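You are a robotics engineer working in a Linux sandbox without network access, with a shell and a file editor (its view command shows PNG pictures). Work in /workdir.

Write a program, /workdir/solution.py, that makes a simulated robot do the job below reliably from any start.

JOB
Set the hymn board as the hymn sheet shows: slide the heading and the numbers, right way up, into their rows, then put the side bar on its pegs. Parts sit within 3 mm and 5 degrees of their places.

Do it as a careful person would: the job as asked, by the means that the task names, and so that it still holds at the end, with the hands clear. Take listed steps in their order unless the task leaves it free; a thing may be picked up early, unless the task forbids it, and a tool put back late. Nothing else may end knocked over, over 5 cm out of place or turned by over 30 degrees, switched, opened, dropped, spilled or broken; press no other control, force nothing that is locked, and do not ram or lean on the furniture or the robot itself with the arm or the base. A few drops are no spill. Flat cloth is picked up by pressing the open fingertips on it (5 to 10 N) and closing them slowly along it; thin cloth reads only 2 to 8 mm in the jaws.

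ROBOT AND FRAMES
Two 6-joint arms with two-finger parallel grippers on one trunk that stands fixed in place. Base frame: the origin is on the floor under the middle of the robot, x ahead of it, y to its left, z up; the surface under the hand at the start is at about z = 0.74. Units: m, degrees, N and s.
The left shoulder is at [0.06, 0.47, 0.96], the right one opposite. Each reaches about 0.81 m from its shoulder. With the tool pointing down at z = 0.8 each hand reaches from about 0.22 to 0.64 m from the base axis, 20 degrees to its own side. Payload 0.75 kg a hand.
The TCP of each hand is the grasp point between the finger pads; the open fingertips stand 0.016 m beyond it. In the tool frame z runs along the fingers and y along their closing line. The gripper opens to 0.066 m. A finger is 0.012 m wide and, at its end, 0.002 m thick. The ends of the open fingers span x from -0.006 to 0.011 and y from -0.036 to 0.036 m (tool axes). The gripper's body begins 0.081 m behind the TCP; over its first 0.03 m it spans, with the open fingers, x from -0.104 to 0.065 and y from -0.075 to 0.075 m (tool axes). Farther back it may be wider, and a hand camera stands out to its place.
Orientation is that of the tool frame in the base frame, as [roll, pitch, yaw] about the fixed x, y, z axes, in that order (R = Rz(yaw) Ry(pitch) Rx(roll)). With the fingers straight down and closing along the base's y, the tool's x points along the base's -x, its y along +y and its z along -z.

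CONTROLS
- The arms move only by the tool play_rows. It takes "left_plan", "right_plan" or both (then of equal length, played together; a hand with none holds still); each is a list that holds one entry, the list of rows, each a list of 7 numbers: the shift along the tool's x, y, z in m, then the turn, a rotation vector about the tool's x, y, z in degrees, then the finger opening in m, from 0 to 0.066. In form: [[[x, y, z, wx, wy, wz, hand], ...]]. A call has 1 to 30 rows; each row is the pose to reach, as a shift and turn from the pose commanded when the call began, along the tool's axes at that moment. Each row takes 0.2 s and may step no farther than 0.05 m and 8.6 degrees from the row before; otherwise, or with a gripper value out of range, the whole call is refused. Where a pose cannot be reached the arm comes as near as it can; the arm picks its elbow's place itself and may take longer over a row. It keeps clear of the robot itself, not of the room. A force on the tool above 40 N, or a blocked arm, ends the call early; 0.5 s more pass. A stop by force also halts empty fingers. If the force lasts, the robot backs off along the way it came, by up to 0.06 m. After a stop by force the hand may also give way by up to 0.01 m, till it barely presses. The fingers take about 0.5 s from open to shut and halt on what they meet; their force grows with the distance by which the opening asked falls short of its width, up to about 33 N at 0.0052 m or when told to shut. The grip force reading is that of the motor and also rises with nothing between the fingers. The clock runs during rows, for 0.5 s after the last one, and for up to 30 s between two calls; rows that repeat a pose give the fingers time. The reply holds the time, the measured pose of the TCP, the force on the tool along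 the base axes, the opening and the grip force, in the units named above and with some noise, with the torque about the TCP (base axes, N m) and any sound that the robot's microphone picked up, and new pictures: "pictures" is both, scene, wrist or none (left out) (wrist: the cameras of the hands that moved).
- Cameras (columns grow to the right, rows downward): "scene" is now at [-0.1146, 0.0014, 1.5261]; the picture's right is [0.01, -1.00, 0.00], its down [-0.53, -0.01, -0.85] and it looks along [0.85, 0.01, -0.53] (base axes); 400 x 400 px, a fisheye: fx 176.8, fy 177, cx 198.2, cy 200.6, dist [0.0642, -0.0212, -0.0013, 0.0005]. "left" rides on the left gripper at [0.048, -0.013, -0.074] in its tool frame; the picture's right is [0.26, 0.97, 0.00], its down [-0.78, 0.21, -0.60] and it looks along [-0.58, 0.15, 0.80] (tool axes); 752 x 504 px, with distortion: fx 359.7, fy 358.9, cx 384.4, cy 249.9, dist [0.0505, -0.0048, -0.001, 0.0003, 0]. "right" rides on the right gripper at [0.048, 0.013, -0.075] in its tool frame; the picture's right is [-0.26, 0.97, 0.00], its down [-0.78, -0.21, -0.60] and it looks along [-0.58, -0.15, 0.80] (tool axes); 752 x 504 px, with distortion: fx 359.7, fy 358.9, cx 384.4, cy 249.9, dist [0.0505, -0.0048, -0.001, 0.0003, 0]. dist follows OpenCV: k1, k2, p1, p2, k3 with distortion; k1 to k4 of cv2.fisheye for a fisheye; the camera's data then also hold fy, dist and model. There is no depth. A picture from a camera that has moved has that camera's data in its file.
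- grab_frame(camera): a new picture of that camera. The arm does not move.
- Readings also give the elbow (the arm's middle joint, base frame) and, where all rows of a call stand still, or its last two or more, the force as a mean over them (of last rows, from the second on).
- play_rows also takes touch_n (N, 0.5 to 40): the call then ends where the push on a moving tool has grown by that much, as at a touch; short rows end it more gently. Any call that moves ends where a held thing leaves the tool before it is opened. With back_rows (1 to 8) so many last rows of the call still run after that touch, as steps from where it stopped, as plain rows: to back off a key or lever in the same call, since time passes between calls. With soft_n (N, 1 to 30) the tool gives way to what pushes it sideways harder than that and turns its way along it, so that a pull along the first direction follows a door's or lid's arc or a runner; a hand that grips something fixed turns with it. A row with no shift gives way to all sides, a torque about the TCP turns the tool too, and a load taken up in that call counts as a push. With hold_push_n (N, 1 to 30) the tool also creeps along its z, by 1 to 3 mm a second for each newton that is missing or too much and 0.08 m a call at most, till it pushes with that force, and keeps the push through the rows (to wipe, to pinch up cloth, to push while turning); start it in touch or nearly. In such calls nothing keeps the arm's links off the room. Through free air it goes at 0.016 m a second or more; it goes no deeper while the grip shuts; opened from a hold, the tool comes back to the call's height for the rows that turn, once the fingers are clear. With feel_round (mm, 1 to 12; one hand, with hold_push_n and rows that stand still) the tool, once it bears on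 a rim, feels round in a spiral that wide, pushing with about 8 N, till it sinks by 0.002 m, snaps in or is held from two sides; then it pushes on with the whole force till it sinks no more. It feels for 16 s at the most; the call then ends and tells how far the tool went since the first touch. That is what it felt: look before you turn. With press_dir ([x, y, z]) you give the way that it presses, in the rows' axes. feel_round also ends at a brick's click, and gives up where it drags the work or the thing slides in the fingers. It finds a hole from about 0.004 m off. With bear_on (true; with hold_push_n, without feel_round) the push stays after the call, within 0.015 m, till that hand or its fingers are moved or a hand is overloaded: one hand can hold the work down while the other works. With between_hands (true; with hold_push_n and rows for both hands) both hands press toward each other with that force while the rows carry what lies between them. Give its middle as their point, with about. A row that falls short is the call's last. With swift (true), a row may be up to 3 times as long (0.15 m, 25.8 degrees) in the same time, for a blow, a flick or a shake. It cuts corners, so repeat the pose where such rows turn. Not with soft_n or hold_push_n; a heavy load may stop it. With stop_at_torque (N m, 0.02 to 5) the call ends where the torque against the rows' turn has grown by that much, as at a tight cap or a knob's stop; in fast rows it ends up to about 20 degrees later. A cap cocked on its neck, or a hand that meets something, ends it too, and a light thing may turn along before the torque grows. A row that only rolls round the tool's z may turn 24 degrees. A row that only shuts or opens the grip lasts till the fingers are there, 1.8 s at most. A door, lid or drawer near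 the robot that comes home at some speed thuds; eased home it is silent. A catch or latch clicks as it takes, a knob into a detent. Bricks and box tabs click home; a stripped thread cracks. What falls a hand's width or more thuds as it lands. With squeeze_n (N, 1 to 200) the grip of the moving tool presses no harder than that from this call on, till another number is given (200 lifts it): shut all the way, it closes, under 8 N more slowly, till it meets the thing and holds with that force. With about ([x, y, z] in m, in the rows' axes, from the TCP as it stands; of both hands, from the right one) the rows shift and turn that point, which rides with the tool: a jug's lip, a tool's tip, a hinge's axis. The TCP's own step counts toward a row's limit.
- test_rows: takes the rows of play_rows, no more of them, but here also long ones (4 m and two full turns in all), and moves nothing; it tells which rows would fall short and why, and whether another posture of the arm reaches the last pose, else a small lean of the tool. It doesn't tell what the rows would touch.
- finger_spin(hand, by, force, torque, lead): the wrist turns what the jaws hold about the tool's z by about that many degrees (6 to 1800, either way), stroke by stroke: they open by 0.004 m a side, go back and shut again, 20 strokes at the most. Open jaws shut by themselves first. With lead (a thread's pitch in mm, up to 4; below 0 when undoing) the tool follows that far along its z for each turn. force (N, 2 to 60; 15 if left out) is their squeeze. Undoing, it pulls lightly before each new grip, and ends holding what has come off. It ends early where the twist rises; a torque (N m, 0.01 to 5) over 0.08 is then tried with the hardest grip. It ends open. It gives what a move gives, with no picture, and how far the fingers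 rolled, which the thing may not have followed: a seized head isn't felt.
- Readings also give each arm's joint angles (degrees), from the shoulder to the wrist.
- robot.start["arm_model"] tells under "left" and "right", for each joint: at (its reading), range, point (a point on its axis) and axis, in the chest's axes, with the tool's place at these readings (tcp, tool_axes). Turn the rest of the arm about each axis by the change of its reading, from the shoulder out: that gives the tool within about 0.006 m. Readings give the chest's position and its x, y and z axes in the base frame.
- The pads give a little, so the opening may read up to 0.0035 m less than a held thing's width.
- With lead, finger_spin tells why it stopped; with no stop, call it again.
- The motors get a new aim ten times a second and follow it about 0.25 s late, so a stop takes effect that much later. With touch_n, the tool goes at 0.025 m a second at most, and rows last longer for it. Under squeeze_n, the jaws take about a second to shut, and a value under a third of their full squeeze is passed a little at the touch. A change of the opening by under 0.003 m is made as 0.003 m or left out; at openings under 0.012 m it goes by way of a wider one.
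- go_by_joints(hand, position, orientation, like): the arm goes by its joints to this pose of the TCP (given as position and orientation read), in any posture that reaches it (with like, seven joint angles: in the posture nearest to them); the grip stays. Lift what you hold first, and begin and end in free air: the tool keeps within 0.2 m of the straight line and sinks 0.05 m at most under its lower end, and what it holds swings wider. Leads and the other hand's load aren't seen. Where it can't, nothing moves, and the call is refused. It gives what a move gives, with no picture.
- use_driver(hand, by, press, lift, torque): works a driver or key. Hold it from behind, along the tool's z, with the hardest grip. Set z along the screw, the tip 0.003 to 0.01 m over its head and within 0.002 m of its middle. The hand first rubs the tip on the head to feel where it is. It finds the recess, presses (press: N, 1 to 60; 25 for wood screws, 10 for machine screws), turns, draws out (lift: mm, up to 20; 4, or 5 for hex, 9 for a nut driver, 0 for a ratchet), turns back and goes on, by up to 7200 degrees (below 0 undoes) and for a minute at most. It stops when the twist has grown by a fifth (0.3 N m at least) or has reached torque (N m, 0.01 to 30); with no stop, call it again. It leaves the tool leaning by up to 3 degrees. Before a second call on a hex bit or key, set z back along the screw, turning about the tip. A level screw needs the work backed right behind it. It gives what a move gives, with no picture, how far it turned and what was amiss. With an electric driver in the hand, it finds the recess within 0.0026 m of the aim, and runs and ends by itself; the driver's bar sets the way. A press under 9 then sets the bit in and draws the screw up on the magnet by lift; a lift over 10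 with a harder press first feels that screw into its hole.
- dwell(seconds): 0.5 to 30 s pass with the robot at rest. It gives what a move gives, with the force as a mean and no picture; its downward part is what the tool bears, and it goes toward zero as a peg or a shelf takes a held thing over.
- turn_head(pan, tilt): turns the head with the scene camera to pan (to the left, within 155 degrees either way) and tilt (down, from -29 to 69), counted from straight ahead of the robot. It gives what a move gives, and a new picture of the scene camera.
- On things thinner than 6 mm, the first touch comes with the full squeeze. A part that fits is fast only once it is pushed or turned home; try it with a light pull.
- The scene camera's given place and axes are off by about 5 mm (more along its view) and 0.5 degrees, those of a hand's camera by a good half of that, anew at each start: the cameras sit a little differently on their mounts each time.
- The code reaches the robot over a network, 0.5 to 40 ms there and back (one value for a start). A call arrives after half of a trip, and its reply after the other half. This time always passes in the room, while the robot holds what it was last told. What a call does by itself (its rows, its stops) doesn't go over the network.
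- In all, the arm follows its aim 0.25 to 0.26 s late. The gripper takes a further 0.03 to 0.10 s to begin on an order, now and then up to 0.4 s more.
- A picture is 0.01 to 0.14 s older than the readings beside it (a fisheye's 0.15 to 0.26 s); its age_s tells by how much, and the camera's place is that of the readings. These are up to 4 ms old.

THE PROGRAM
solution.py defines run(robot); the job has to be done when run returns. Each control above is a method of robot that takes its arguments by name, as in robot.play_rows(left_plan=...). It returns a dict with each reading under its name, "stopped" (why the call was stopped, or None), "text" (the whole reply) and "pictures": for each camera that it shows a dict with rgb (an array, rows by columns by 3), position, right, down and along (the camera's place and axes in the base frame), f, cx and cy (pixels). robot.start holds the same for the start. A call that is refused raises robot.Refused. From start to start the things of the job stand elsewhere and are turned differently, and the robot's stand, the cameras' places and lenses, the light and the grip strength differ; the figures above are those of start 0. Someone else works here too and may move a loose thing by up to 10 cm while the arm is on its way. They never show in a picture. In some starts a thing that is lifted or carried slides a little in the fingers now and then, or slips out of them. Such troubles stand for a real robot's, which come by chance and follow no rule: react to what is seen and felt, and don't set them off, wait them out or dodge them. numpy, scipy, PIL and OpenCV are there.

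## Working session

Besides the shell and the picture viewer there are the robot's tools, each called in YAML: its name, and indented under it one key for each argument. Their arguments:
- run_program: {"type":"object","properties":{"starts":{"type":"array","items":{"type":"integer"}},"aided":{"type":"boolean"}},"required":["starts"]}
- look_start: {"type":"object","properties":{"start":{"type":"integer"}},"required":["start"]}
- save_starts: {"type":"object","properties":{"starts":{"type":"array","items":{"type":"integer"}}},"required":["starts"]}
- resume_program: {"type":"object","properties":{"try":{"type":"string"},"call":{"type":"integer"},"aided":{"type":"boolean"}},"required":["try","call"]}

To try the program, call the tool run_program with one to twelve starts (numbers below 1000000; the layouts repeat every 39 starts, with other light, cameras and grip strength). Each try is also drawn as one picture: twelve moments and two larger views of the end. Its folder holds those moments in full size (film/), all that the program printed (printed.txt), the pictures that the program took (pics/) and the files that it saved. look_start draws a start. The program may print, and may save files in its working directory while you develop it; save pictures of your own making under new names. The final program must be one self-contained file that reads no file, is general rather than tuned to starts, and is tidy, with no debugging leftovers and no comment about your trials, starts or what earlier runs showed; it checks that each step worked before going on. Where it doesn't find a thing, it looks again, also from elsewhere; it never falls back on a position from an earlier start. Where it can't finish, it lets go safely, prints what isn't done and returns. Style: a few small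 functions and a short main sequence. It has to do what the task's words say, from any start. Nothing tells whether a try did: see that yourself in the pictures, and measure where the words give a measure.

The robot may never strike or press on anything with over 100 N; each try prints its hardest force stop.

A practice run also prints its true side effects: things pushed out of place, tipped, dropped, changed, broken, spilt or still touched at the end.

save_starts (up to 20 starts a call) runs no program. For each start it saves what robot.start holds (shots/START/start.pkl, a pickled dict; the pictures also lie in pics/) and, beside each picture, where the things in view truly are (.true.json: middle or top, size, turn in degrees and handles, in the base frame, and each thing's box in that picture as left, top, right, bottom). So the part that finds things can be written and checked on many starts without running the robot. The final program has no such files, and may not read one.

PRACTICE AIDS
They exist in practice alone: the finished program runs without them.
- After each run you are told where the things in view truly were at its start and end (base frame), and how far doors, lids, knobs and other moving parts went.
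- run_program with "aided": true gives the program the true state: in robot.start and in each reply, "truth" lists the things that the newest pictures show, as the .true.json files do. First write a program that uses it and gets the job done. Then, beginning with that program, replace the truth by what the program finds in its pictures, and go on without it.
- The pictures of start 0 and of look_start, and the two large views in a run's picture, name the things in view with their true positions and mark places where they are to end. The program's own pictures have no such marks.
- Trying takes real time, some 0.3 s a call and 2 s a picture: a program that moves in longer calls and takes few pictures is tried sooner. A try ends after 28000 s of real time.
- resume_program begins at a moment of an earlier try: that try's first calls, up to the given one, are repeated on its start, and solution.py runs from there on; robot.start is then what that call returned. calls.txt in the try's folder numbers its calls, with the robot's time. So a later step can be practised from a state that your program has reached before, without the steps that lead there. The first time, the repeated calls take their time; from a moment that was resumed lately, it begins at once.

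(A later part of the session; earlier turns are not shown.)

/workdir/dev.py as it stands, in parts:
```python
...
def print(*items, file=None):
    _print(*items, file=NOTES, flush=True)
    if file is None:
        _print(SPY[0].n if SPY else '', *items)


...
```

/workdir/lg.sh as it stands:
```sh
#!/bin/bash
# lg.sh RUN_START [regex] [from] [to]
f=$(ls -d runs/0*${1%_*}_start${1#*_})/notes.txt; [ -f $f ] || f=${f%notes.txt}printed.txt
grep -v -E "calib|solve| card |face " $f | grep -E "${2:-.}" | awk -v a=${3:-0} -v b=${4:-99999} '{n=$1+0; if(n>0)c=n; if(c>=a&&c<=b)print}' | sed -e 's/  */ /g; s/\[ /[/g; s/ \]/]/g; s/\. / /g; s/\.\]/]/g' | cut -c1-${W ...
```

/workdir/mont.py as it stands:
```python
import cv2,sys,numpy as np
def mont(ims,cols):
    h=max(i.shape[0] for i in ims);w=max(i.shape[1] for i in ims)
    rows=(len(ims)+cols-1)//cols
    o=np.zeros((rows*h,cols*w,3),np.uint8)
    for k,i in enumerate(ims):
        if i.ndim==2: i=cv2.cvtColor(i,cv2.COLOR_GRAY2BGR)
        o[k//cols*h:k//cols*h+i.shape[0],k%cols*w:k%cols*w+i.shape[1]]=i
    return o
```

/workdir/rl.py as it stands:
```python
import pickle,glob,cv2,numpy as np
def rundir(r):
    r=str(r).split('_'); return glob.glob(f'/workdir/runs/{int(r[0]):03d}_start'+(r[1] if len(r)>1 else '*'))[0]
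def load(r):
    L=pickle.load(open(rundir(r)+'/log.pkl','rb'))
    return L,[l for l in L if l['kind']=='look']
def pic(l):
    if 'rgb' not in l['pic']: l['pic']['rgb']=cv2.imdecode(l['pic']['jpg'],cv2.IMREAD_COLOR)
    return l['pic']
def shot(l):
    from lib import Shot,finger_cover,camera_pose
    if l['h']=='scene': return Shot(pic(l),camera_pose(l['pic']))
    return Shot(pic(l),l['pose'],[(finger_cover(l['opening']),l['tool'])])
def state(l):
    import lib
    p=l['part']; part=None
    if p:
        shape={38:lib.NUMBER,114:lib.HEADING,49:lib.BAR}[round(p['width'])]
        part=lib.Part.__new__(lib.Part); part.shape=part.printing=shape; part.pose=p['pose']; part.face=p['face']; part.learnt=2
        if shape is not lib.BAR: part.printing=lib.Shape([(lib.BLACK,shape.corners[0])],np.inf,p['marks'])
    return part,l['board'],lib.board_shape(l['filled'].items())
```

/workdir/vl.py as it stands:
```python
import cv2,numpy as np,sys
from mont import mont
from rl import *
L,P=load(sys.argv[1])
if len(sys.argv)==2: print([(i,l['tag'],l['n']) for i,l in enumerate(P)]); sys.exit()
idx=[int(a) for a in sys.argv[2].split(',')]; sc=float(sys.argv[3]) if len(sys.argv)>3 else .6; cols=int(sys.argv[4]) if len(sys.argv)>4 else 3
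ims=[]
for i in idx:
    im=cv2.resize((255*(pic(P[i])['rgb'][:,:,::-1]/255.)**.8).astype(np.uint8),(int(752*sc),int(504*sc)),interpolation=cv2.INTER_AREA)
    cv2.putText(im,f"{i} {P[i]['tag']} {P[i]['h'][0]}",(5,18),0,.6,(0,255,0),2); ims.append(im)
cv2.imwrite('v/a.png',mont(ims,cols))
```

```bash
cd /workdir && ls runs/032_start0 runs/032_start0/film | head -40; W=170 ./lg.sh 32_7 . 0 100 | head -40; echo; W=170 ./lg.sh 32_9 . 0 70 | head -30
```

```text
runs/032_start0:
calls.txt
film
film.png
log.pkl
notes.txt
pics
printed.txt
solution.py

runs/032_start0/film:
00_0s.png
01_37s.png
02_78s.png
03_120s.png
04_175s.png
05_246s.png
06_354s.png
07_492s.png
08_684s.png
09_802s.png
10_942s.png
11_1038s.png
39/12 board [472.5 124.4 740 0 0 -88.4] [-44.7 -1.4 0 0 0 1.2]
48/15 tiles 12
48/15 likeness [0.99 0.99 0.99 1 0.99 0.99 1 0.99 1 0.99 0.99 0.99] [1 6 2 5 7 3 0 9 4 8 10 11] [0 0 0 0 0 0 0 0 0 0.01 0.01 0.01]
48/15 shift [-89.97 -2.49 0] 0.00 left [-8 -33.4 23.2 180 0 90]
51/16 board 0.62 285 [471.6 124.5 739.6 -0.2 -0.1 -88.3] [-0.18 -0.83 -0.37 -0.18 -0.14 0.09]
55/16 lag [-21.02 -9.27 -8.11] [9.7 -1.8 2]
56/16 lag [-11.88 -6.54 -8.2] [14.8 0.4 14.6]
57/16 lag [-2.67 -1.68 -7.81] [12.6 4.4 14.2]
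61/17 find [380.6 123.3 740 0 0 -88.3] 0.74 583 [388.4 118.4 740.2 -0.1 -0.2 -86.1]
61/17 carry 114.00 5.27 left [0 -31 -0] [6.57 0] [5 -51.7 16.5 0 0 180]
65/18 part 0.09 0.10 85 [211.8 39.1 1.8 -0.9 -1.5 1.5] [0.27 -1.85 -9.97 -0.86 -1.63 1.56] [2.44 1.04 9.65 0.53 1.77 -0.16]
trying again: a part is not where it was
65/18 trouble
69/19 find [388.4 118.4 740 0 0 -86.1] 0.73 605 [388.2 118.3 739.8 -0.2 -0.3 -86.1]
72/20 twins 0.99 [443.8 -89.6 752.7 0.6 -0.3 -86.2]
72/20 carry 114.00 5.12 left [0 -31 -0] [6.57 0] [5 -51.7 16.5 0 0 180]
76/21 part 0.08 0.09 74 [219.3 35.8 14.9 0.5 -1.8 -0.4] [8.08 -5.46 2.98 -0.28 -1.8 -0.22] [-6.77 4.87 -3.83 0.38 2.51 3.77]
trying again: a part is not where it was
76/21 trouble
82/22 find [388.2 118.3 740 0 0 -86.1] 0.70 582 [388.3 118.3 740.1 -0 -0.2 -86.1]
85/23 twins 0.97 [443.7 -89.6 752.5 1.2 -0.3 -86.2]
85/23 carry 114.00 4.86 left [0 -31 -0] [6.57 0] [5 -51.7 16.5 0 0 180]
89/24 part 0.11 0.10 84 [213.2 35.2 10.2 0.6 -6.4 0] [1.96 -6.02 -1.26 -0.64 -6.41 0.26] [-5.02 5.64 1.7 0.97 8.7 2.7]
trying again: a part is not where it was
89/24 trouble
93/25 find [388.3 118.3 740 0 0 -86.1] 0.73 601 [388.3 118.3 739.9 -0.1 -0.3 -86.1]
96/26 twins 0.98 [443.8 -89.6 752.4 0.7 -0.3 -86.2]
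96/26 carry 114.00 5.01 left [0 -31 -0] [6.57 0] [5 -51.7 16.5 0 0 180]
100/27 part 0.09 0.09 76 [214 34.9 9.3 0.4 -3.6 -0.7] [2.79 -6.51 -2.06 -0.34 -3.58 -0.58] [-0.35 6.06 2.15 -0.43 4.12 3.44]
trying again: a part is not where it was
100/27 trouble

37/12 board [575 43.7 740 0 0 -91.3] [-6.1 -6.6 0 0 0 -1.7]
50/16 tiles 12
50/16 likeness [1 1 1 1 1 1 1 1 1 0.99 1 1] [8 9 2 3 0 6 11 7 4 10 1 5] [0 0 0 0 0 0 0 0 0 0 0 0]
trying again: no hand can shift the board
50/16 trouble
53/17 find [575 43.7 740 0 0 -91.3] 0.76 567 [575.8 44.6 740.5 0.1 -0.3 -91.3]
56/18 twins 0.98 [621.8 -194.8 753.4 -1.4 0.2 -75.6]
trying again: no hand can shift the board
56/18 trouble
59/19 find [575.8 44.6 740 0 0 -91.3] 0.76 565 [575.7 44.4 740.6 0.1 -0.4 -91.3]
62/20 twins 0.98 [621.7 -194.6 753.3 -2.5 0.4 -75.5]
62/20 carry 114.00 inf left [-0 -20 -0] [8.33 0] [104 100.8 11 0 0 0]
trying again: no hand can bring the part to its place
62/20 trouble
65/21 find [575.7 44.4 740 0 0 -91.3] 0.77 572 [575.7 44.4 740.6 0.1 -0.4 -91.3]
68/22 twins 0.98 [621.7 -194.5 753.3 -2 0.3 -75.6]
trying again: no hand can shift the board
68/22 trouble
```

View /workdir/runs/032_start0/film.png

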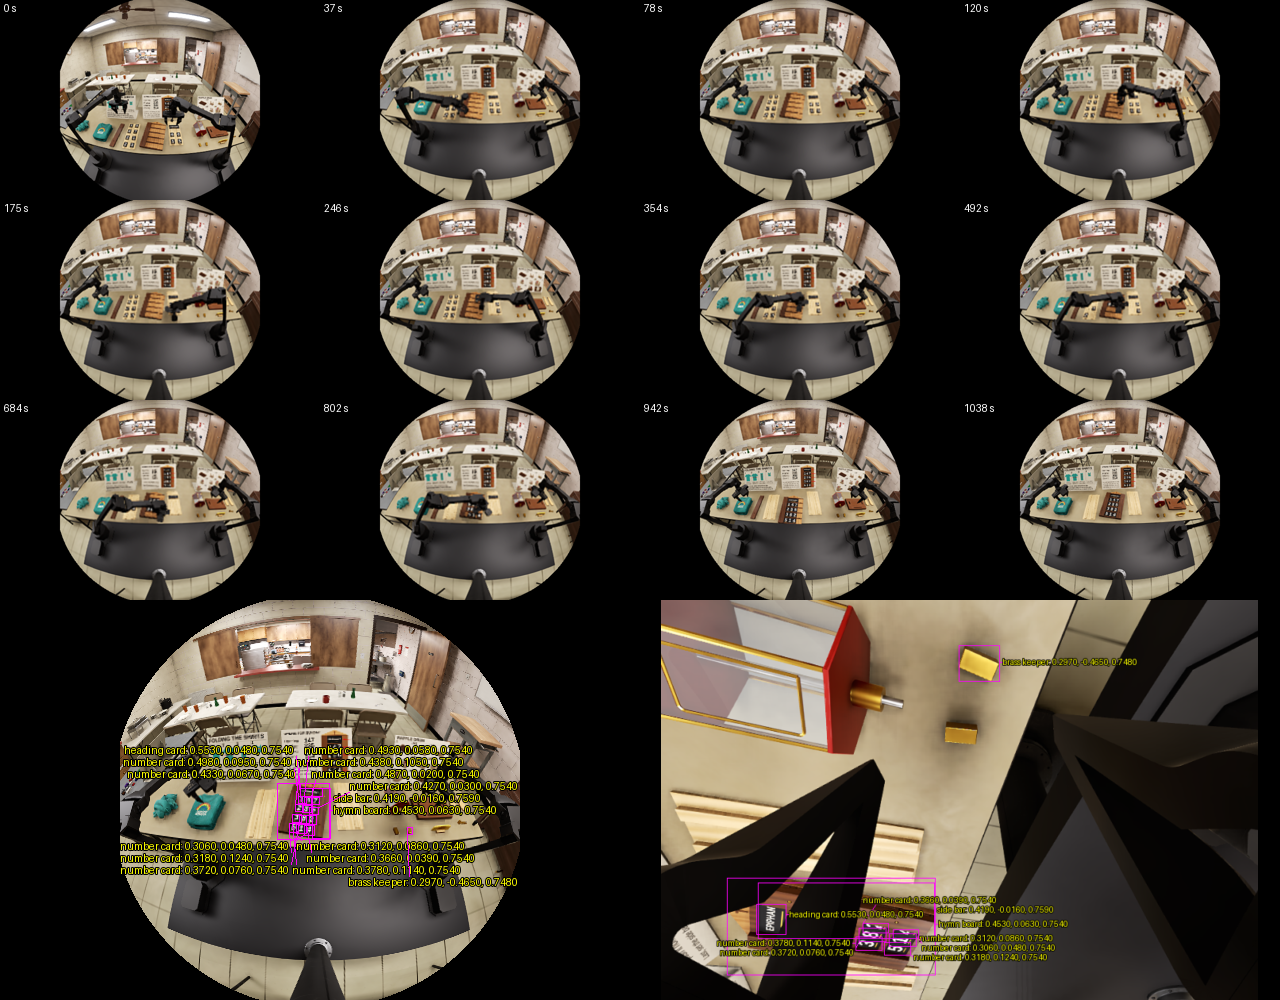

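```bash
cd /workdir && grep -E "calib|solve" runs/032_start7/notes.txt | sed -e 's/  */ /g' | cut -c1-190; python3 vl.py 32_7 7,8,9,10,11,12 0.55 3
```

```text
9/1 calib left 0 20 tips 0.96 [-3.3 1.81 3.88 -0.12 -0.08 0.13] board 0.66 284 [458.5 139.3 733.1 -2.5 0.8 -84.5]
9/1 solve [-0. 0.16 0.02 -2.78 -2.36 0.13 -0. -0.01 0.02 0.06 0.02 0.01 11.57 11.33 0.06 -2.33] 1.86
11/2 calib left 40 0 tips 0.98 [-3.28 1.79 3.84 -0.12 -0.02 0.11] board 0.66 291 [471.1 129.3 739.5 -0.3 0.1 -86.7]
11/2 solve [-0. 0.15 -0.09 -2.59 -2.37 -0.66 -0.06 -0.01 0.09 0.22 0.03 0.07 2.08 -0.29 0.19 -0.77] 1.72
13/3 calib left 150 -20 tips 0.97 [-3.32 1.73 3.83 -0.09 -0.08 0.05] board 0.72 623 [470.7 129.8 738.9 -0.4 -0.2 -87.3]
13/3 solve [-0. 0.34 -0.36 -2.97 -2.45 -1.25 -0.17 -0.02 0.08 0. -0.08 0.05 4.15 0.92 0.15 -0.93] 2.81
15/4 calib left 80 -5 tips 0.99 [-3.29 1.76 3.77 -0.08 -0.1 0.08] board 0.71 422 [472. 126.6 740. -0. 0.6 -88.1]
15/4 solve [-0. 0.43 -0.51 -2.78 -2.49 -1.67 -0.11 -0.05 0.09 -0.03 -0.1 0.01 2.58 -0.27 0.24 -0.4 ] 3.38
17/5 calib left -20 30 tips 1.00 [-3.29 1.79 3.83 -0.12 -0.04 0.11] board 0.68 256 [472. 124.2 739.8 -0.3 0.3 -88.6]
17/5 solve [ 0. 0.48 -0.63 -2.82 -2.45 -1.54 -0.1 0.01 0.17 0.02 -0.05 0.04 0.23 0.49 0.31 0.21] 3.64
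21/6 calib left -80 15 tips 0.97 [-3.29 1.78 3.89 -0.09 -0.09 0.12] board 0.65 223 [472.8 123.8 740.2 -0.1 -0.1 -88.4]
21/6 solve [ 0. 0.42 -0.56 -2.87 -2.43 -1.52 -0.01 0.04 0.23 0.02 -0.04 0. -0.59 -0.3 0.35 -0. ] 4.07
25/7 calib right 0 20 tips 0.85 [ 3.38 -0.55 -5.07 -0.15 -0.03 0.21] board 0.73 263 [516.1 115. 738.9 -0.9 0.1 -89.7]
25/7 solve [ 0. 0.16 0.05 -0.84 -0.46 0.03 0. -0. 0.01 0.02 -0.01 -0. 0.15 4.91 0.02 0.12] 0.56
28/8 calib right 150 -20 tips 0.87 [ 3.39 -0.57 -5.12 -0.12 -0.04 0.18] board 0.59 504 [519.6 115.4 740.9 0.1 -0.1 -89.5]
28/8 solve [ 0. 0.27 -0.19 -0.77 -0.18 0.5 0.02 0.11 0.12 -0.01 -0.03 -0.03 1.79 0.98 0.1 -0.56] 0.93
30/9 calib right 80 -5 tips 0.97 [ 3.38 -0.57 -5.08 -0.12 -0.02 0.19] board 0.70 295 [521. 113.4 739.8 -0. -0.1 -90.1]
30/9 solve [-0. 0.24 -0.18 -0.67 -0.22 0.27 0.06 0. 0.15 0.01 -0.03 -0.05 -1.12 -0.75 0.13 0.23] 1.36
32/10 calib right -20 30 tips 0.91 [ 3.36 -0.53 -5.08 -0.12 -0.07 0.24] board 0.68 191 [519.7 115.3 739.6 -0.8 0.7 -89.6]
32/10 solve [-0. 0.18 -0.08 -0.59 -0.29 -0.5 -0.03 0.09 0.22 0.04 -0.01 -0.01 -1.32 -0.53 0.21 0.5 ] 3.79
36/11 calib right -80 15 tips 0.97 [ 3.39 -0.56 -5.13 -0.14 0.01 0.19] board 0.67 214 [520.1 116.3 740.6 -0. -0.1 -89.1]
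36/11 solve [-0. 0.23 -0.2 -0.6 -0.22 -0.44 -0.13 0.01 0.31 0.04 -0.05 0. -0.04 -0.56 0.25 -0.13] 3.79
39/12 calib right 115 -25 tips 0.93 [ 3.38 -0.58 -5.1 -0.13 -0.02 0.18] board 0.64 444 [519.6 117. 741.7 0.3 -0.1 -89.2]
39/12 solve [ 0. 0.09 0.03 -0.65 -0.25 0.04 -0.09 -0.05 0.17 0.01 0. 0.04 2.32 0.14 0.5 -0.41] 4.36
```

View /workdir/v/a.png

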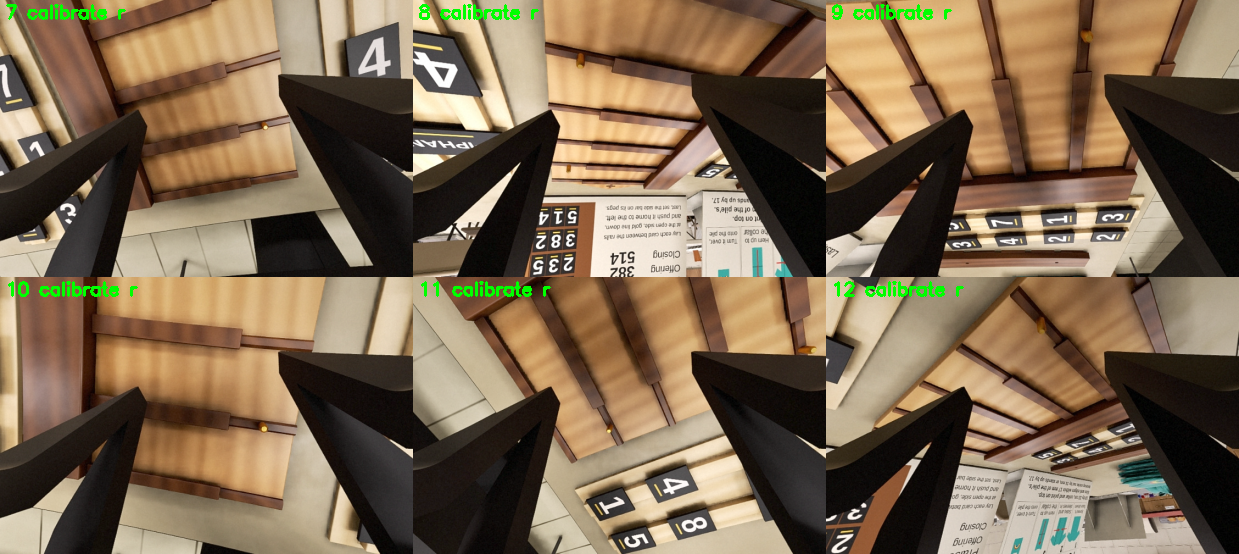

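```bash
cd /workdir && W=150 ./lg.sh 32_2 "carry|part|at |shut|twins|trying|SET" 190 385 | head -60; echo; W=150 ./lg.sh 32_2 "carry|part|at |shut|twins|trying|SET" 725 805
```

```text
197/43 at False [0.4 0.1 1.2 -0.2 -0.5 -0.1]
198/43 shut 51.20 [0.5 0.3 1.1 -0.1 -0.5 -0.1]
200/44 part 0.91 0.94 256 [-264.9 -19 46.6 -0.6 -0.1 -9.2] [-0.2 0.15 0.12 -0.37 -0.23 -0.03] [-0.01 -0.01 0.01 0.58 -0.1 -0.09]
trying again: the left arm was stopped: stopped in row 9 (left hand): the held thing left the tool; the commanded pose is now the measured one
213/46 twins 0.71 [424.6 154.5 749 0 -0.8 86.1] 0.99 [459.1 152.6 750.1 -0 -21.4 -94.1]
213/46 carry 38.00 4.19 left [180 -26 -0] [7.64 -0] [-20 -112.7 16.5 0 0 180]
215/47 part 0.80 0.97 266 [-221.5 -42.5 11 -0.3 -21.5 -9] [-0.12 0.32 1.22 -0.28 -0.01 -0.03] [-0.11 -0.08 -0.12 0.23 0.4 -0.03]
230/47 at False [0.2 1.1 1.1 -0.1 0.2 0.6]
231/47 shut 51.20 [0.3 2 1.3 0.1 0.1 0.4]
233/48 part 0.88 0.96 261 [-221.4 -40.6 44.6 -0.2 -20.8 -8.8] [-1.07 1.6 0.42 0.17 0.75 0.05] [-0.1 -0.06 -0.24 0.24 0.24 -0.01]
236/49 part 0.71 0.93 254 [-19.7 -112.5 37.7 -0.4 -4.9 -179.6] [0.1 0.1 -0.92 -0.35 -4.73 0.19] [0.07 -0.16 0.28 -0.06 0.06 -0]
239/50 part 0.81 0.92 251 [-20.1 -112.2 18.1 0.1 0.3 -179.8] [-0.03 0.04 -0.2 0.15 0.25 -0.02] [0.11 -0.19 0.46 0.04 -0.56 -0.05]
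243/51 part 0.88 0.99 269 [-20.2 -112.2 17.4 0.1 0.9 -179.8] [0.14 -0.04 -0.64 0.02 0.58 -0.02] [0.12 -0.21 0.89 -0.87 -0.24 0.06]
243/51 carry 38.00 0.88 right [90 -4 -0] [-0 -3.92] [81 -21.2 10.5 0 0 0]
247/52 part 0.87 0.97 265 [-18 -111.7 16.7 -1.3 -0.2 -179.7] [-2.14 -0.41 -0.81 -1.4 -1.09 0.14] [0.25 0.43 1.52 1.99 0.44 -0.12]
262/52 at False [4.4 -5.4 7.2 -0.7 -0.4 -0.3]
263/52 shut 0.00 [4.3 -5.4 7.2 -0.7 -0.4 -0.3]
trying again: the fingers missed the part
271/54 twins 0.99 [407 -53.5 756.8 -0.9 1.9 94.8] 0.98 [561.9 -18.9 738.8 -3 -0.3 -85.6]
273/55 part 0.98 0.98 268 [-20.2 -112.2 17.6 -0.9 1 -179.9] [0.4 0.11 0.73 0.02 -1.02 0.06] [-0.18 -0 1.01 0.46 -0.98 0.1]
273/55 carry 38.00 0.78 right [90 -4 -0] [-0 -3.92] [81 -21.2 10.5 0 0 0]
276/56 part 0.86 0.97 265 [-19.3 -112 17.7 -0.6 -0.1 -179.8] [-0.85 -0.2 0.07 0.27 -1.09 0.15] [0.22 0.35 1.21 1.59 0.54 -0.16]
291/56 at False [4.4 -4.7 6.6 -0.5 -0.4 -0.1]
292/56 shut 0.00 [5.5 -6.3 8.4 -0.7 -0.6 -0.2]
trying again: the fingers missed the part
300/58 twins 0.99 [406.9 -53.4 756.8 -1 1.4 94.7] 1.00 [557 -21.5 750.2 -0.8 -0.7 -85.5]
302/59 part 1.00 0.98 268 [-20.1 -112.1 17.8 -1.2 1.9 -180] [0.46 -0.09 1.08 -0.19 0.52 0.07] [-0.14 0.01 0.82 0.89 -2.06 0.14]
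302/59 carry 38.00 0.80 right [90 -4 -0] [-0 -3.92] [81 -21.2 10.5 0 0 0]
305/60 part 0.89 0.96 263 [-19.4 -112.2 18.2 0.1 -0.3 -179.9] [-0.7 0.02 0.41 1.24 -2.19 0.11] [0.14 0.15 0.56 0.77 0.58 -0.06]
320/60 at False [3 -4 4.6 -0.6 -0.4 0.2]
321/60 shut 0.00 [3.2 -4.3 6.6 -0.5 -0.3 0.2]
trying again: the fingers missed the part
329/62 twins 0.99 [407 -53.4 756.7 -0.8 0.8 94.8]
331/63 part 0.98 0.98 268 [-20.2 -112.1 17.4 -0.9 0.5 -179.9] [0.46 -0.37 0.86 -0.12 -0.38 0.11] [-0.22 0.04 1.15 0.72 -0.68 0.08]
331/63 carry 38.00 0.76 right [90 -4 -0] [-0 -3.92] [81 -21.2 10.5 0 0 0]
334/64 part 0.83 0.96 262 [-19.3 -111.9 17.6 -0.7 -0.1 -179.8] [-0.87 -0.17 0.15 0.18 -0.65 0.09] [0.22 0.37 1.26 1.61 0.56 -0.14]
349/64 at False [2.4 -2.6 3.1 -0.4 -0.1 -0.1]
350/64 shut 0.00 [3.6 -4.6 5 -0.8 -0.2 0]
trying again: the fingers missed the part
358/66 twins 0.99 [406.3 -50.6 756.7 -1 2.3 95.1]
360/67 part 0.95 1.00 272 [-23.2 -112.8 17.7 -1.2 2.6 -179.6] [0.14 -0.06 0.96 -0.2 0.3 0.11] [-0.12 0.02 0.87 0.62 -2.7 0.19]
360/67 carry 38.00 0.84 right [90 -4 -0] [-0 -3.92] [81 -21.2 10.5 0 0 0]
363/68 part 0.84 0.96 262 [-21.6 -112.7 17.5 -0.4 -0.4 -179.3] [-1.62 -0.09 -0.26 0.79 -3.06 0.34] [0.22 0.28 1 1.34 0.82 -0.17]
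378/68 at False [0.5 -1.5 0.8 -0.4 0.2 0]
379/68 shut 37.40 [0.4 -1.5 0.8 -0.4 0.2 0]
381/69 part 0.90 0.92 252 [-23.8 -109.8 55.5 -1.1 -0.4 -179.3] [0.49 -0.33 0.25 -0.22 0.01 -0.03] [0.14 0.27 0.68 0.99 0.47 -0.07]
384/70 part 0.91 0.92 250 [81.2 -20.8 30.9 -0.1 0.1 -0.4] [0.24 -0.53 -0.3 -0.62 0.01 0.04] [0.1 0.17 0.77 1.76 0.56 -0.13]

729/140 part 0.83 0.99 274 [34.9 -142.9 11.1 0.2 -0.3 0.1] [0.54 0.33 -0.86 0.23 -0.28 0.09] [0.25 0.38 0.49 0.22 0.57 -0.2]
730/141 part 1.00 0.99 273 [34.9 -142.9 11.2 0.2 -0.5 0.1] [0.01 -0 0.06 -0 -0.18 -0] [0.24 0.21 0.41 0.44 0.91 -0.24]
737/142 part 0.81 0.99 275 [33.9 -142.8 11.3 0.5 -0.8 -0] [0.55 0.35 -0.7 0.51 -0.76 -0.03] [0.24 0.38 0.52 0.12 0.49 -0.2]
738/143 part 0.88 0.99 275 [33.9 -142.9 11.2 0.3 -0.7 0] [-0.04 -0.02 -0.1 -0.2 0.02 0.06] [0.25 0.05 0.53 0.29 0.78 -0.25]
745/144 part 1.00 0.98 272 [32.4 -142.9 11.2 0.3 -0.4 0.1] [-0.19 0.34 -0.78 0.28 -0.41 0.07] [0.23 0.05 0.34 0.38 0.85 -0.22]
745/144 SET -143.20 51.37
745/144 carry 38.00 3.38 left [0 -26 -0] [-7.64 0] [-20 -112.7 16.5 0 0 0]
749/145 part 0.18 0.18 40 [-190 -30.7 12.9 1.5 -1.1 -8.8] [5.76 0.33 0.1 -0.01 0.21 -2.54] [-5.44 -3.19 1.02 0.16 0.03 1.22]
trying again: a part is not where it was
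756/147 twins 0.53 [502 -65.1 751 -3.2 0.8 -85.7] 0.64 [564.7 -66.7 749.3 1.6 1.8 -84.7] 0.60 [498.7 -26.6 751.3 -1.7 0.4 -85.3] 0.53 [464.7 -35.6 744
756/147 carry 38.00 3.33 left [90 -26 -0] [-0 -7.64] [-20 -112.7 16.5 0 0 0]
758/148 part 0.51 0.69 154 [-211.8 -31.2 8.8 -4 3.5 -10.7] [-0.46 -1.18 1.63 -1.59 -1.26 -1.16] [1.7 -0.04 -1.01 1.32 0.25 0.99]
773/148 at False [1.7 2.8 5.7 0.9 -0.7 0.5]
774/148 shut 0.00 [4 2.9 7.2 1.3 -0.8 0]
trying again: the fingers missed the part
783/150 twins 0.54 [502.3 -66 750.2 -2.5 -0.4 -85.1] 0.63 [564.6 -66.2 750.2 1.7 2.4 -84.5] 0.65 [498.9 -26.7 751.6 -1.3 0.9 -85.3] 1.00 [560.2 -22.6 
783/150 carry 38.00 3.33 left [90 -26 -0] [-0 -7.64] [-20 -112.7 16.5 0 0 0]
785/151 part 0.72 0.91 203 [-225.9 -25.9 3.7 -0.6 -1.3 -6.5] [-0.18 -0.77 0.26 -0.28 -0.87 0.1] [0.02 0.13 0.58 0.03 0.63 0.04]
800/151 at False [4.7 4.6 8.3 1.2 -1.3 0.3]
801/151 shut 0.00 [6.2 4.1 8.8 1.3 -1.2 0.3]
trying again: the fingers missed the part
```

```bash
cd /workdir && cat calls.py; python3 calls.py 32_2 243 264; python3 - <<'E'
from rl import *
np.set_printoptions(suppress=True,precision=2,linewidth=200)
L,P=load('32_2'); n=0
for l in L:
    if l['kind']=='call': n=l['n']
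    if l['kind']=='trace' and 248<=n<=256: print(n,*l['items'][2:7])
E
python3 vl.py 32_2 52,148,151 0.66 3
```

```text
from rl import *
import sys
L,P=load(sys.argv[1]); a,b=int(sys.argv[2]),int(sys.argv[3])
for l in L:
    if l['kind']=='call' and a<=l['n']<=b and l['name']!='grab_frame':
        r=l['r']; h='right' if 'right_plan' in l['args'] or l['args'].get('hand')=='right' else 'left'
        print(l['n'],l['name'][:4],h[0],len(l['args'].get(h+'_plan',[[]])[0]),[round(x*1000) for x in r[h+'_position']],r[h+'_orientation'],[round(x) for x in r[h+'_joint angles']],r[h+'_contact_force'],round(r[h+'_grip_width']*1000,1),(r['stopped'] or '')[:90])
244 play l 30 [367, 260, 938] [-180.0, 0.2, 153.0] [34, 6, 0, 106, 0, 68, 7] [6.5, -5.4, -0.6] 65.9 
245 play l 23 [334, 480, 980] [179.5, -0.4, 62.7] [-2, -14, 0, 121, 0, 73, -119] [1.5, 0.3, -4.6] 65.9 
246 play r 30 [421, -55, 809] [-178.7, -6.4, -178.4] [48, 55, 0, 50, 4, 80, 45] [0.6, 1.2, 2.7] 65.9 
248 play r 4 [420, -54, 808] [-178.8, -6.3, -178.2] [48, 55, 0, 51, 4, 80, 45] [2.0, 2.0, 3.1] 53.8 
249 play r 7 [420, -54, 776] [-179.7, -5.4, -178.3] [48, 56, 0, 54, 4, 74, 45] [-0.2, 0.1, 2.9] 53.8 
250 play r 3 [422, -53, 776] [179.7, -4.6, -178.5] [48, 56, 0, 55, 4, 72, 45] [9.6, 10.6, -1.4] 50.9 
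251 play r 3 [419, -56, 776] [-179.7, -5.3, -178.4] [48, 56, 0, 55, 4, 73, 45] [3.8, 4.3, -3.9] 50.9 
252 play r 3 [420, -55, 776] [-179.6, -5.4, -178.3] [48, 56, 0, 54, 4, 74, 45] [-8.3, -8.9, 3.9] 50.9 
253 play r 3 [421, -54, 775] [-180.0, -4.9, -178.4] [48, 56, 0, 55, 4, 73, 45] [10.6, 11.0, -1.8] 50.9 
254 play r 3 [420, -55, 776] [-180.0, -4.9, -178.3] [48, 56, 0, 55, 4, 73, 45] [9.5, 10.3, -4.8] 50.9 
255 play r 3 [420, -56, 776] [-179.8, -5.1, -178.3] [48, 56, 0, 55, 4, 73, 45] [5.1, 4.3, 0.6] 50.9 
256 play r 3 [419, -57, 776] [-179.5, -5.4, -178.3] [48, 56, 0, 55, 4, 74, 45] [-3.0, -3.7, 1.1] 50.9 
257 play r 3 [421, -55, 776] [-180.0, -4.8, -178.3] [48, 56, 0, 55, 4, 73, 45] [2.9, 2.3, 1.3] 50.9 
258 play r 3 [419, -55, 776] [-179.7, -5.1, -178.1] [48, 56, 0, 55, 4, 73, 45] [-0.9, -0.9, 0.0] 50.9 
259 play r 3 [420, -53, 776] [-179.7, -5.2, -177.6] [48, 56, 0, 54, 4, 74, 44] [-8.1, -8.7, 3.0] 50.9 
260 play r 3 [422, -52, 775] [179.7, -4.4, -178.7] [48, 56, 0, 55, 4, 72, 45] [4.4, 4.9, -3.4] 50.9 
261 play r 3 [419, -55, 776] [-179.6, -5.1, -178.7] [48, 56, 0, 55, 4, 73, 45] [3.7, 2.6, -4.0] 50.9 
262 play r 2 [422, -52, 781] [179.9, -4.5, -178.6] [48, 56, 0, 54, 4, 74, 45] [-7.1, -8.4, 0.5] 50.9 
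263 play r 4 [422, -52, 781] [179.9, -4.5, -178.6] [48, 56, 0, 54, 4, 74, 45] [-0.8, -0.3, 1.1] 0.0 
264 play r 4 [422, -52, 781] [179.9, -4.5, -178.6] [48, 56, 0, 54, 4, 74, 45] [-2.0, -0.4, 0.7] 6.1 
250 [47.76 55.87 54.31  3.83 73.82 44.85] [ 0.   -0.75  1.92  0.   -1.35  0.  ] [ 0.25  0.14  2.19 -0.12 -1.28 -0.03] [ 0.   -1.58  2.38  0.   -2.    0.  ] [ 0.01 -0.4   0.81 -0.13 -1.42  0.22]
251 [47.76 55.47 55.13  3.7  72.4  45.06] [ 0.   -0.39  1.17  0.    0.    0.  ] [-0.01 -1.18  1.57  0.13 -0.58 -0.22] [ 0.   -1.57  2.05  0.    0.    0.  ] [-0.05 -0.15  0.35  0.07  0.73 -0.18]
252 [47.72 55.32 55.48  3.77 73.13 44.88] [0.11 0.19 0.   0.   0.   0.  ] [ 0.05 -1.42  1.7  -0.07 -0.74  0.18] [0.25 1.01 0.   0.   0.   0.  ] [ 0.01  0.55 -1.05 -0.02  0.65 -0.06]
253 [47.73 55.87 54.42  3.75 73.78 44.83] [ 0.11 -0.76  1.83  0.   -1.34  0.  ] [ 0.24  0.47  1.05  0.02 -0.65  0.06] [ 0.35 -1.58  2.38  0.   -1.98  0.  ] [ 0.02 -0.31  0.64 -0.06 -0.97  0.12]
254 [47.75 55.56 55.06  3.7  72.82 44.95] [ 0.11 -0.24  0.78  0.    0.    0.  ] [ 0.33 -1.27  1.75  0.06 -1.02 -0.12] [ 0.44 -1.51  1.66  0.    0.    0.  ] [ 0.06 -0.21  0.37  0.   -0.15 -0.05]
255 [47.8  55.34 55.43  3.7  72.67 44.9 ] [0.   0.   0.39 0.   0.   0.  ] [ 0.38 -1.3   1.3  -0.    0.15  0.05] [0.   0.   1.27 0.   0.   0.  ] [-0.1  -0.03  0.06 -0.01  0.25 -0.1 ]
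256 [47.7  55.32 55.49  3.69 72.92 44.79] [0.15 0.   0.35 0.   0.   0.  ] [ 0.1   0.02  1.21  0.01 -0.25  0.1 ] [0.28 0.   1.23 0.   0.   0.  ] [ 0.    0.02 -0.18 -0.    0.59  0.01]
```

View /workdir/v/a.png

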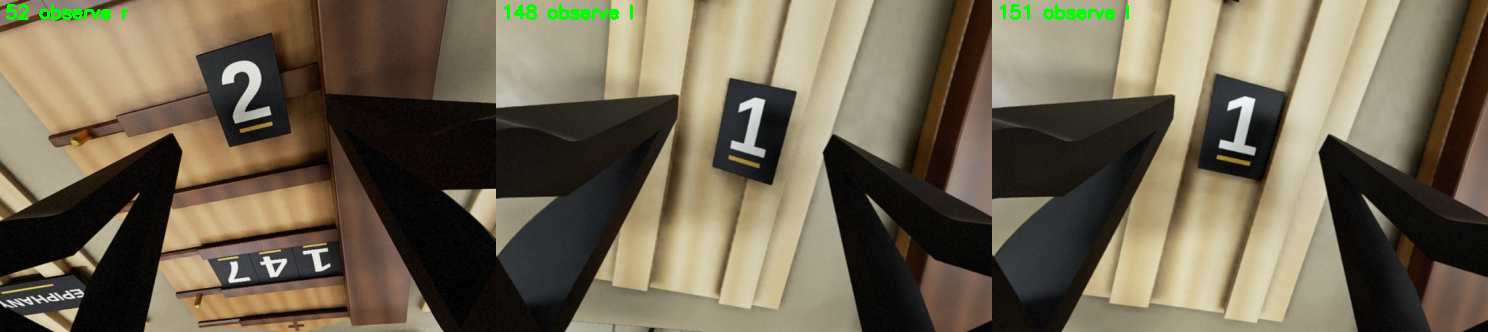

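```bash
cd /workdir && python3 - <<'E'
from rl import *
L,P=load('32_2')
for l in L:
    if l['kind']=='call' and (l['n']<=3 or 201<=l['n']<=208) and l['name']!='grab_frame':
        r=l['r']; print(l['n'],l['name'],l['args'].get('hand'),r['left_position'],r['right_position'],(r['stopped'] or '')[:40])
E
W=150 ./lg.sh 32_5 "carry|aim|miss|trying|SET|down" 700 1201 | head -100
```

```text
1 go_by_joints left [0.3432, 0.0802, 1.0247] [0.3112, -0.1672, 1.066] 
2 go_by_joints right [0.3432, 0.0802, 1.0247] [0.3108, -0.1676, 1.066] 
3 play_rows None [0.3292, 0.4799, 0.9804] [0.3109, -0.1675, 1.066] 
201 play_rows None [0.4388, 0.0538, 0.8172] [0.3287, -0.4718, 0.9795] stopped in row 9 (left hand): the held t
202 go_by_joints left [0.4385, 0.0543, 0.8172] [0.3287, -0.4718, 0.9795] 
203 play_rows None [0.4383, 0.0543, 0.8179] [0.3287, -0.4718, 0.9795] 
204 play_rows None [0.44, 0.053, 0.8182] [0.3287, -0.4718, 0.9795] 
205 play_rows None [0.4409, 0.0537, 0.8486] [0.3287, -0.4718, 0.9795] 
206 play_rows None [0.4406, 0.0528, 0.8499] [0.3287, -0.4718, 0.9795] 
207 play_rows None [0.3785, 0.3085, 0.9399] [0.3287, -0.4718, 0.9795] 
208 play_rows None [0.3333, 0.4798, 0.9796] [0.3287, -0.4718, 0.9795] 
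700/157 miss [3.07 0.72 14.56]
704/158 aim True [0 0.3 0.5 -0.1 -0 -0.1]
705/158 down [-0.9 -1.5 12.5 -0.3 0.2 -0.1] [-13.3 6.6 17.7]
706/158 down [-5.7 -1.7 13 -0.8 0.6 -0.5] [-1.4 -1.8 18.6]
707/158 down [-1.9 -1.7 13 -0.6 0.2 -0.4] [-17.3 8.8 15.2]
708/159 miss [2.2 1.39 15.01]
732/160 aim False [1.6 1.6 -3.5 0.2 -0 -0.1]
755/161 aim True [0.2 0.4 -0.8 0.2 0.1 -0.1]
756/161 down [-0 -0.6 13 -0.5 0.4 -0.2] [-12.8 6.9 18.8]
757/161 down [-5.1 -1.8 13.5 -1 0.8 -0.3] [-3.2 -0.2 20.2]
758/161 down [-1.2 -1.8 13.5 -0.7 0.2 -0.2] [-18.1 10.2 18.2]
759/162 miss [1.84 1.57 14.71]
777/163 aim True [-0.4 -0.3 -0 -0.1 0.2 0]
778/163 down [-1.5 -3.4 13.3 -0.8 0.5 -0] [-17.3 10.2 17]
779/163 down [-6.1 -3.5 14.2 -1.4 1 -0.1] [0.6 -2.9 18.4]
780/163 down [-2.2 -3.6 14.3 -0.9 0.5 -0] [-16.3 9.4 17.3]
781/164 miss [2.05 3.5 14.9]
805/165 aim False [0.9 0.9 -0.1 0.1 -0.3 -0]
trying again: the part does not go in
817/167 carry 49.00 1.41 left [90 4 -0] [-0 -17.46] [84.5 -21.2 8 0 0 0]
trying again: a part is not where it was
827/170 carry 49.00 1.39 left [90 4 -0] [-0 -17.46] [84.5 -21.2 8 0 0 0]
839/173 aim True [0 0.2 -0 -0.1 -0 0.2]
840/173 down [-0.8 -1.3 12.8 -0.5 0.3 0.2] [-9.8 6.6 18]
841/173 down [-5.5 -1.5 13.4 -0.9 0.8 0] [-10.3 3.7 15.4]
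842/173 down [-1.7 -1.6 13.4 -0.4 0.4 0.1] [-16.7 10.7 16.7]
843/174 miss [1.57 1.78 14.98]
854/175 aim True [-0.2 0.4 -0.9 0.1 0.2 -0.1]
855/175 down [-0.2 -1.4 12.7 -0.5 0.2 -0.2] [-13.3 7.9 18.9]
856/175 down [-5 -1.6 13.5 -0.8 0.8 -0.2] [-8.2 3 18.1]
857/175 down [-1.1 -1.6 13.4 -0.6 0.4 -0.2] [-15.3 9.1 17.9]
858/176 miss [1.48 1.8 14.59]
865/177 aim True [0.4 0.2 -0.3 -0.1 0.1 -0]
866/177 down [-2.1 -3.5 12.8 -0.9 0.7 -0.2] [-13.2 7.4 14.5]
867/177 down [-6.8 -3.7 13.7 -1.2 0.9 -0.2] [-0.9 -1 16.3]
868/177 down [-2.9 -3.7 13.7 -0.9 0.6 -0.3] [-14.2 8.5 14.8]
869/178 miss [2.97 3.66 14.5]
879/179 aim True [-0.2 0.1 0.5 0 -0.4 0.1]
880/179 down [-1.3 -1.6 12.1 -0.4 0.1 -0.3] [-7.8 5 16.1]
881/179 down [-6.2 -1.8 12.7 -1 0.9 -0.3] [-7.8 2.9 17.5]
882/179 down [-2.4 -1.8 12.8 -0.7 0.2 -0.3] [-15.6 8.3 17.5]
883/180 miss [2.49 1.3 14.22]
907/181 aim True [-0.4 -0.3 -0.8 0.1 0.3 0]
908/181 down [-1 -1.8 12.4 -0.5 0.3 -0.1] [-8 3.9 16.8]
909/181 down [-5.9 -2 13.3 -1 0.9 -0.1] [-3.3 0 19.9]
910/181 down [-2 -2.1 13.2 -0.8 0.3 -0.2] [-18.3 10.6 18.9]
911/182 miss [2.26 1.88 14.03]
929/183 aim True [-0.2 0 0.2 0.1 0.2 0.1]
930/183 down [-0.9 -1.7 12.6 -0.6 0.3 -0] [-10.4 7 17.3]
931/183 down [-5.8 -1.9 13.5 -0.8 0.7 0] [-4.2 0.3 19.9]
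932/183 down [-2 -2 13.5 -0.5 0.3 -0] [-21.6 11.4 19]
933/184 miss [1.81 1.95 14.09]
trying again: the part does not go in
946/186 carry 49.00 1.43 left [90 4 -0] [-0 -17.46] [84.5 -21.2 8 0 0 0]
964/189 aim True [-0 -0.5 0.6 -0.1 0.4 -0.2]
965/189 down [-0.3 -1.2 13.4 -0.4 0.3 -0.2] [-18.1 10.7 18.1]
966/189 down [-5 -1.3 14.4 -0.7 0.5 -0.2] [-7.7 2.9 17.3]
967/189 down [-1.3 -1.5 14.2 -0.5 0.4 -0.2] [-14 8.5 18.1]
968/190 miss [1.53 1.39 15.5]
975/191 aim True [0 0.2 -0.3 -0 0 0]
976/191 down [-1.3 -0.5 12.1 -0.3 0.5 -0.3] [-13.2 7.6 17.8]
977/191 down [-6.2 -0.6 12.7 -0.7 0.7 -0.3] [-1.1 -1 17.8]
978/191 down [-2.3 -0.6 12.8 -0.3 0.3 -0.3] [-15.7 7.3 16.1]
979/192 miss [2.92 0.57 14.48]
986/193 aim True [-0.4 0 -0.1 -0 0.1 -0.1]
987/193 down [-0.2 -0.9 12.9 -0.4 0.2 -0.2] [-12.4 7 17.2]
988/193 down [-5.6 -1.8 13.3 -0.8 0.8 -0.2] [-1.7 -0.9 19]
989/193 down [-1.7 -1.8 13.3 -0.4 0.4 -0.3] [-11.3 6.3 16.7]
990/194 miss [1.93 1.76 14.65]
997/195 aim True [-0.3 -0 0.2 0.3 0.1 -0]
998/195 down [-1.1 -1.3 12.5 -0.3 0.3 -0] [-10.3 5.6 18.4]
999/195 down [-5.9 -1.5 13.3 -0.7 0.7 -0.1] [-2.2 -1.1 19.4]
1000/195 down [-2.2 -1.5 13.3 -0.5 0.5 -0.1] [-17.5 9.5 17.8]
1001/196 miss [2.49 1.6 14.39]
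1012/197 aim True [0.1 0.2 -0.4 0.3 0 -0]
1013/197 down [-0.8 -1.4 12.7 -0.3 0.3 -0.1] [-9 5.4 19.3]
1014/197 down [-5.6 -1.6 13.6 -0.8 0.7 -0.1] [-3.8 0.4 20.2]
1015/197 down [-1.7 -1.7 13.6 -0.2 0.2 -0.2] [-15.4 8.4 19.7]
1016/198 miss [1.95 1.88 14.17]
1022/199 aim True [-0.3 -0 -0.1 0.2 0.1 -0.1]
1023/199 down [-1.3 -1.1 12.3 -0.2 0.3 -0.3] [-7.3 3.6 17.3]
1024/199 down [-6.1 -1.2 13.1 -0.5 0.5 -0.3] [-4.7 1 19.2]
1025/199 down [-2.4 -1.4 13.2 -0.3 0.4 -0.3] [-18 10.9 21]
1026/200 miss [3.19 1.34 14.27]
trying again: the part does not go in
1039/202 carry 49.00 1.48 left [90 4 -0] [-0 -17.46] [84.5 -21.2 8 0 0 0]
1051/205 aim True [-0.3 0.2 -0.1 0.1 0.5 -0]
1052/205 down [-0.5 -0.8 13.8 -0.2 0.3 -0] [-12.3 6.3 17.1]
1053/205 down [-5.2 -1.2 14.4 -0.7 0.6 -0] [-2.1 -0.4 19]
1054/205 down [-1.4 -1.3 14.4 -0.6 0.5 -0] [-13.7 7.7 17]
1055/206 miss [1.49 1.21 15.46]
1064/207 aim True [-0.2 -0.5 -0.5 -0 0.3 -0.1]
1065/207 down [0 -1.2 13 -0.1 0.3 -0.2] [-13.4 7.9 18.5]
1066/207 down [-4.7 -1.4 13.9 -0.4 0.4 -0.2] [-2.6 -0.7 18.5]
1067/207 down [-1.1 -1.5 13.8 -0.2 0.3 -0.1] [-17.9 10 17.2]
1068/208 miss [1.56 1.47 14.43]
1076/209 aim True [0.3 0.5 -1 0.1 -0.2 -0.1]
1077/209 down [-0.7 0.3 10.2 0.1 -0 0.3] [-5.7 2.9 18.2]
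1078/209 down [-5.4 0.1 11 -0.3 0.4 0.3] [-0.8 -1.5 16.5]
1079/209 down [-1.6 0.1 11.1 0.1 0.1 0.2] [-15.6 6.5 14.7]
```

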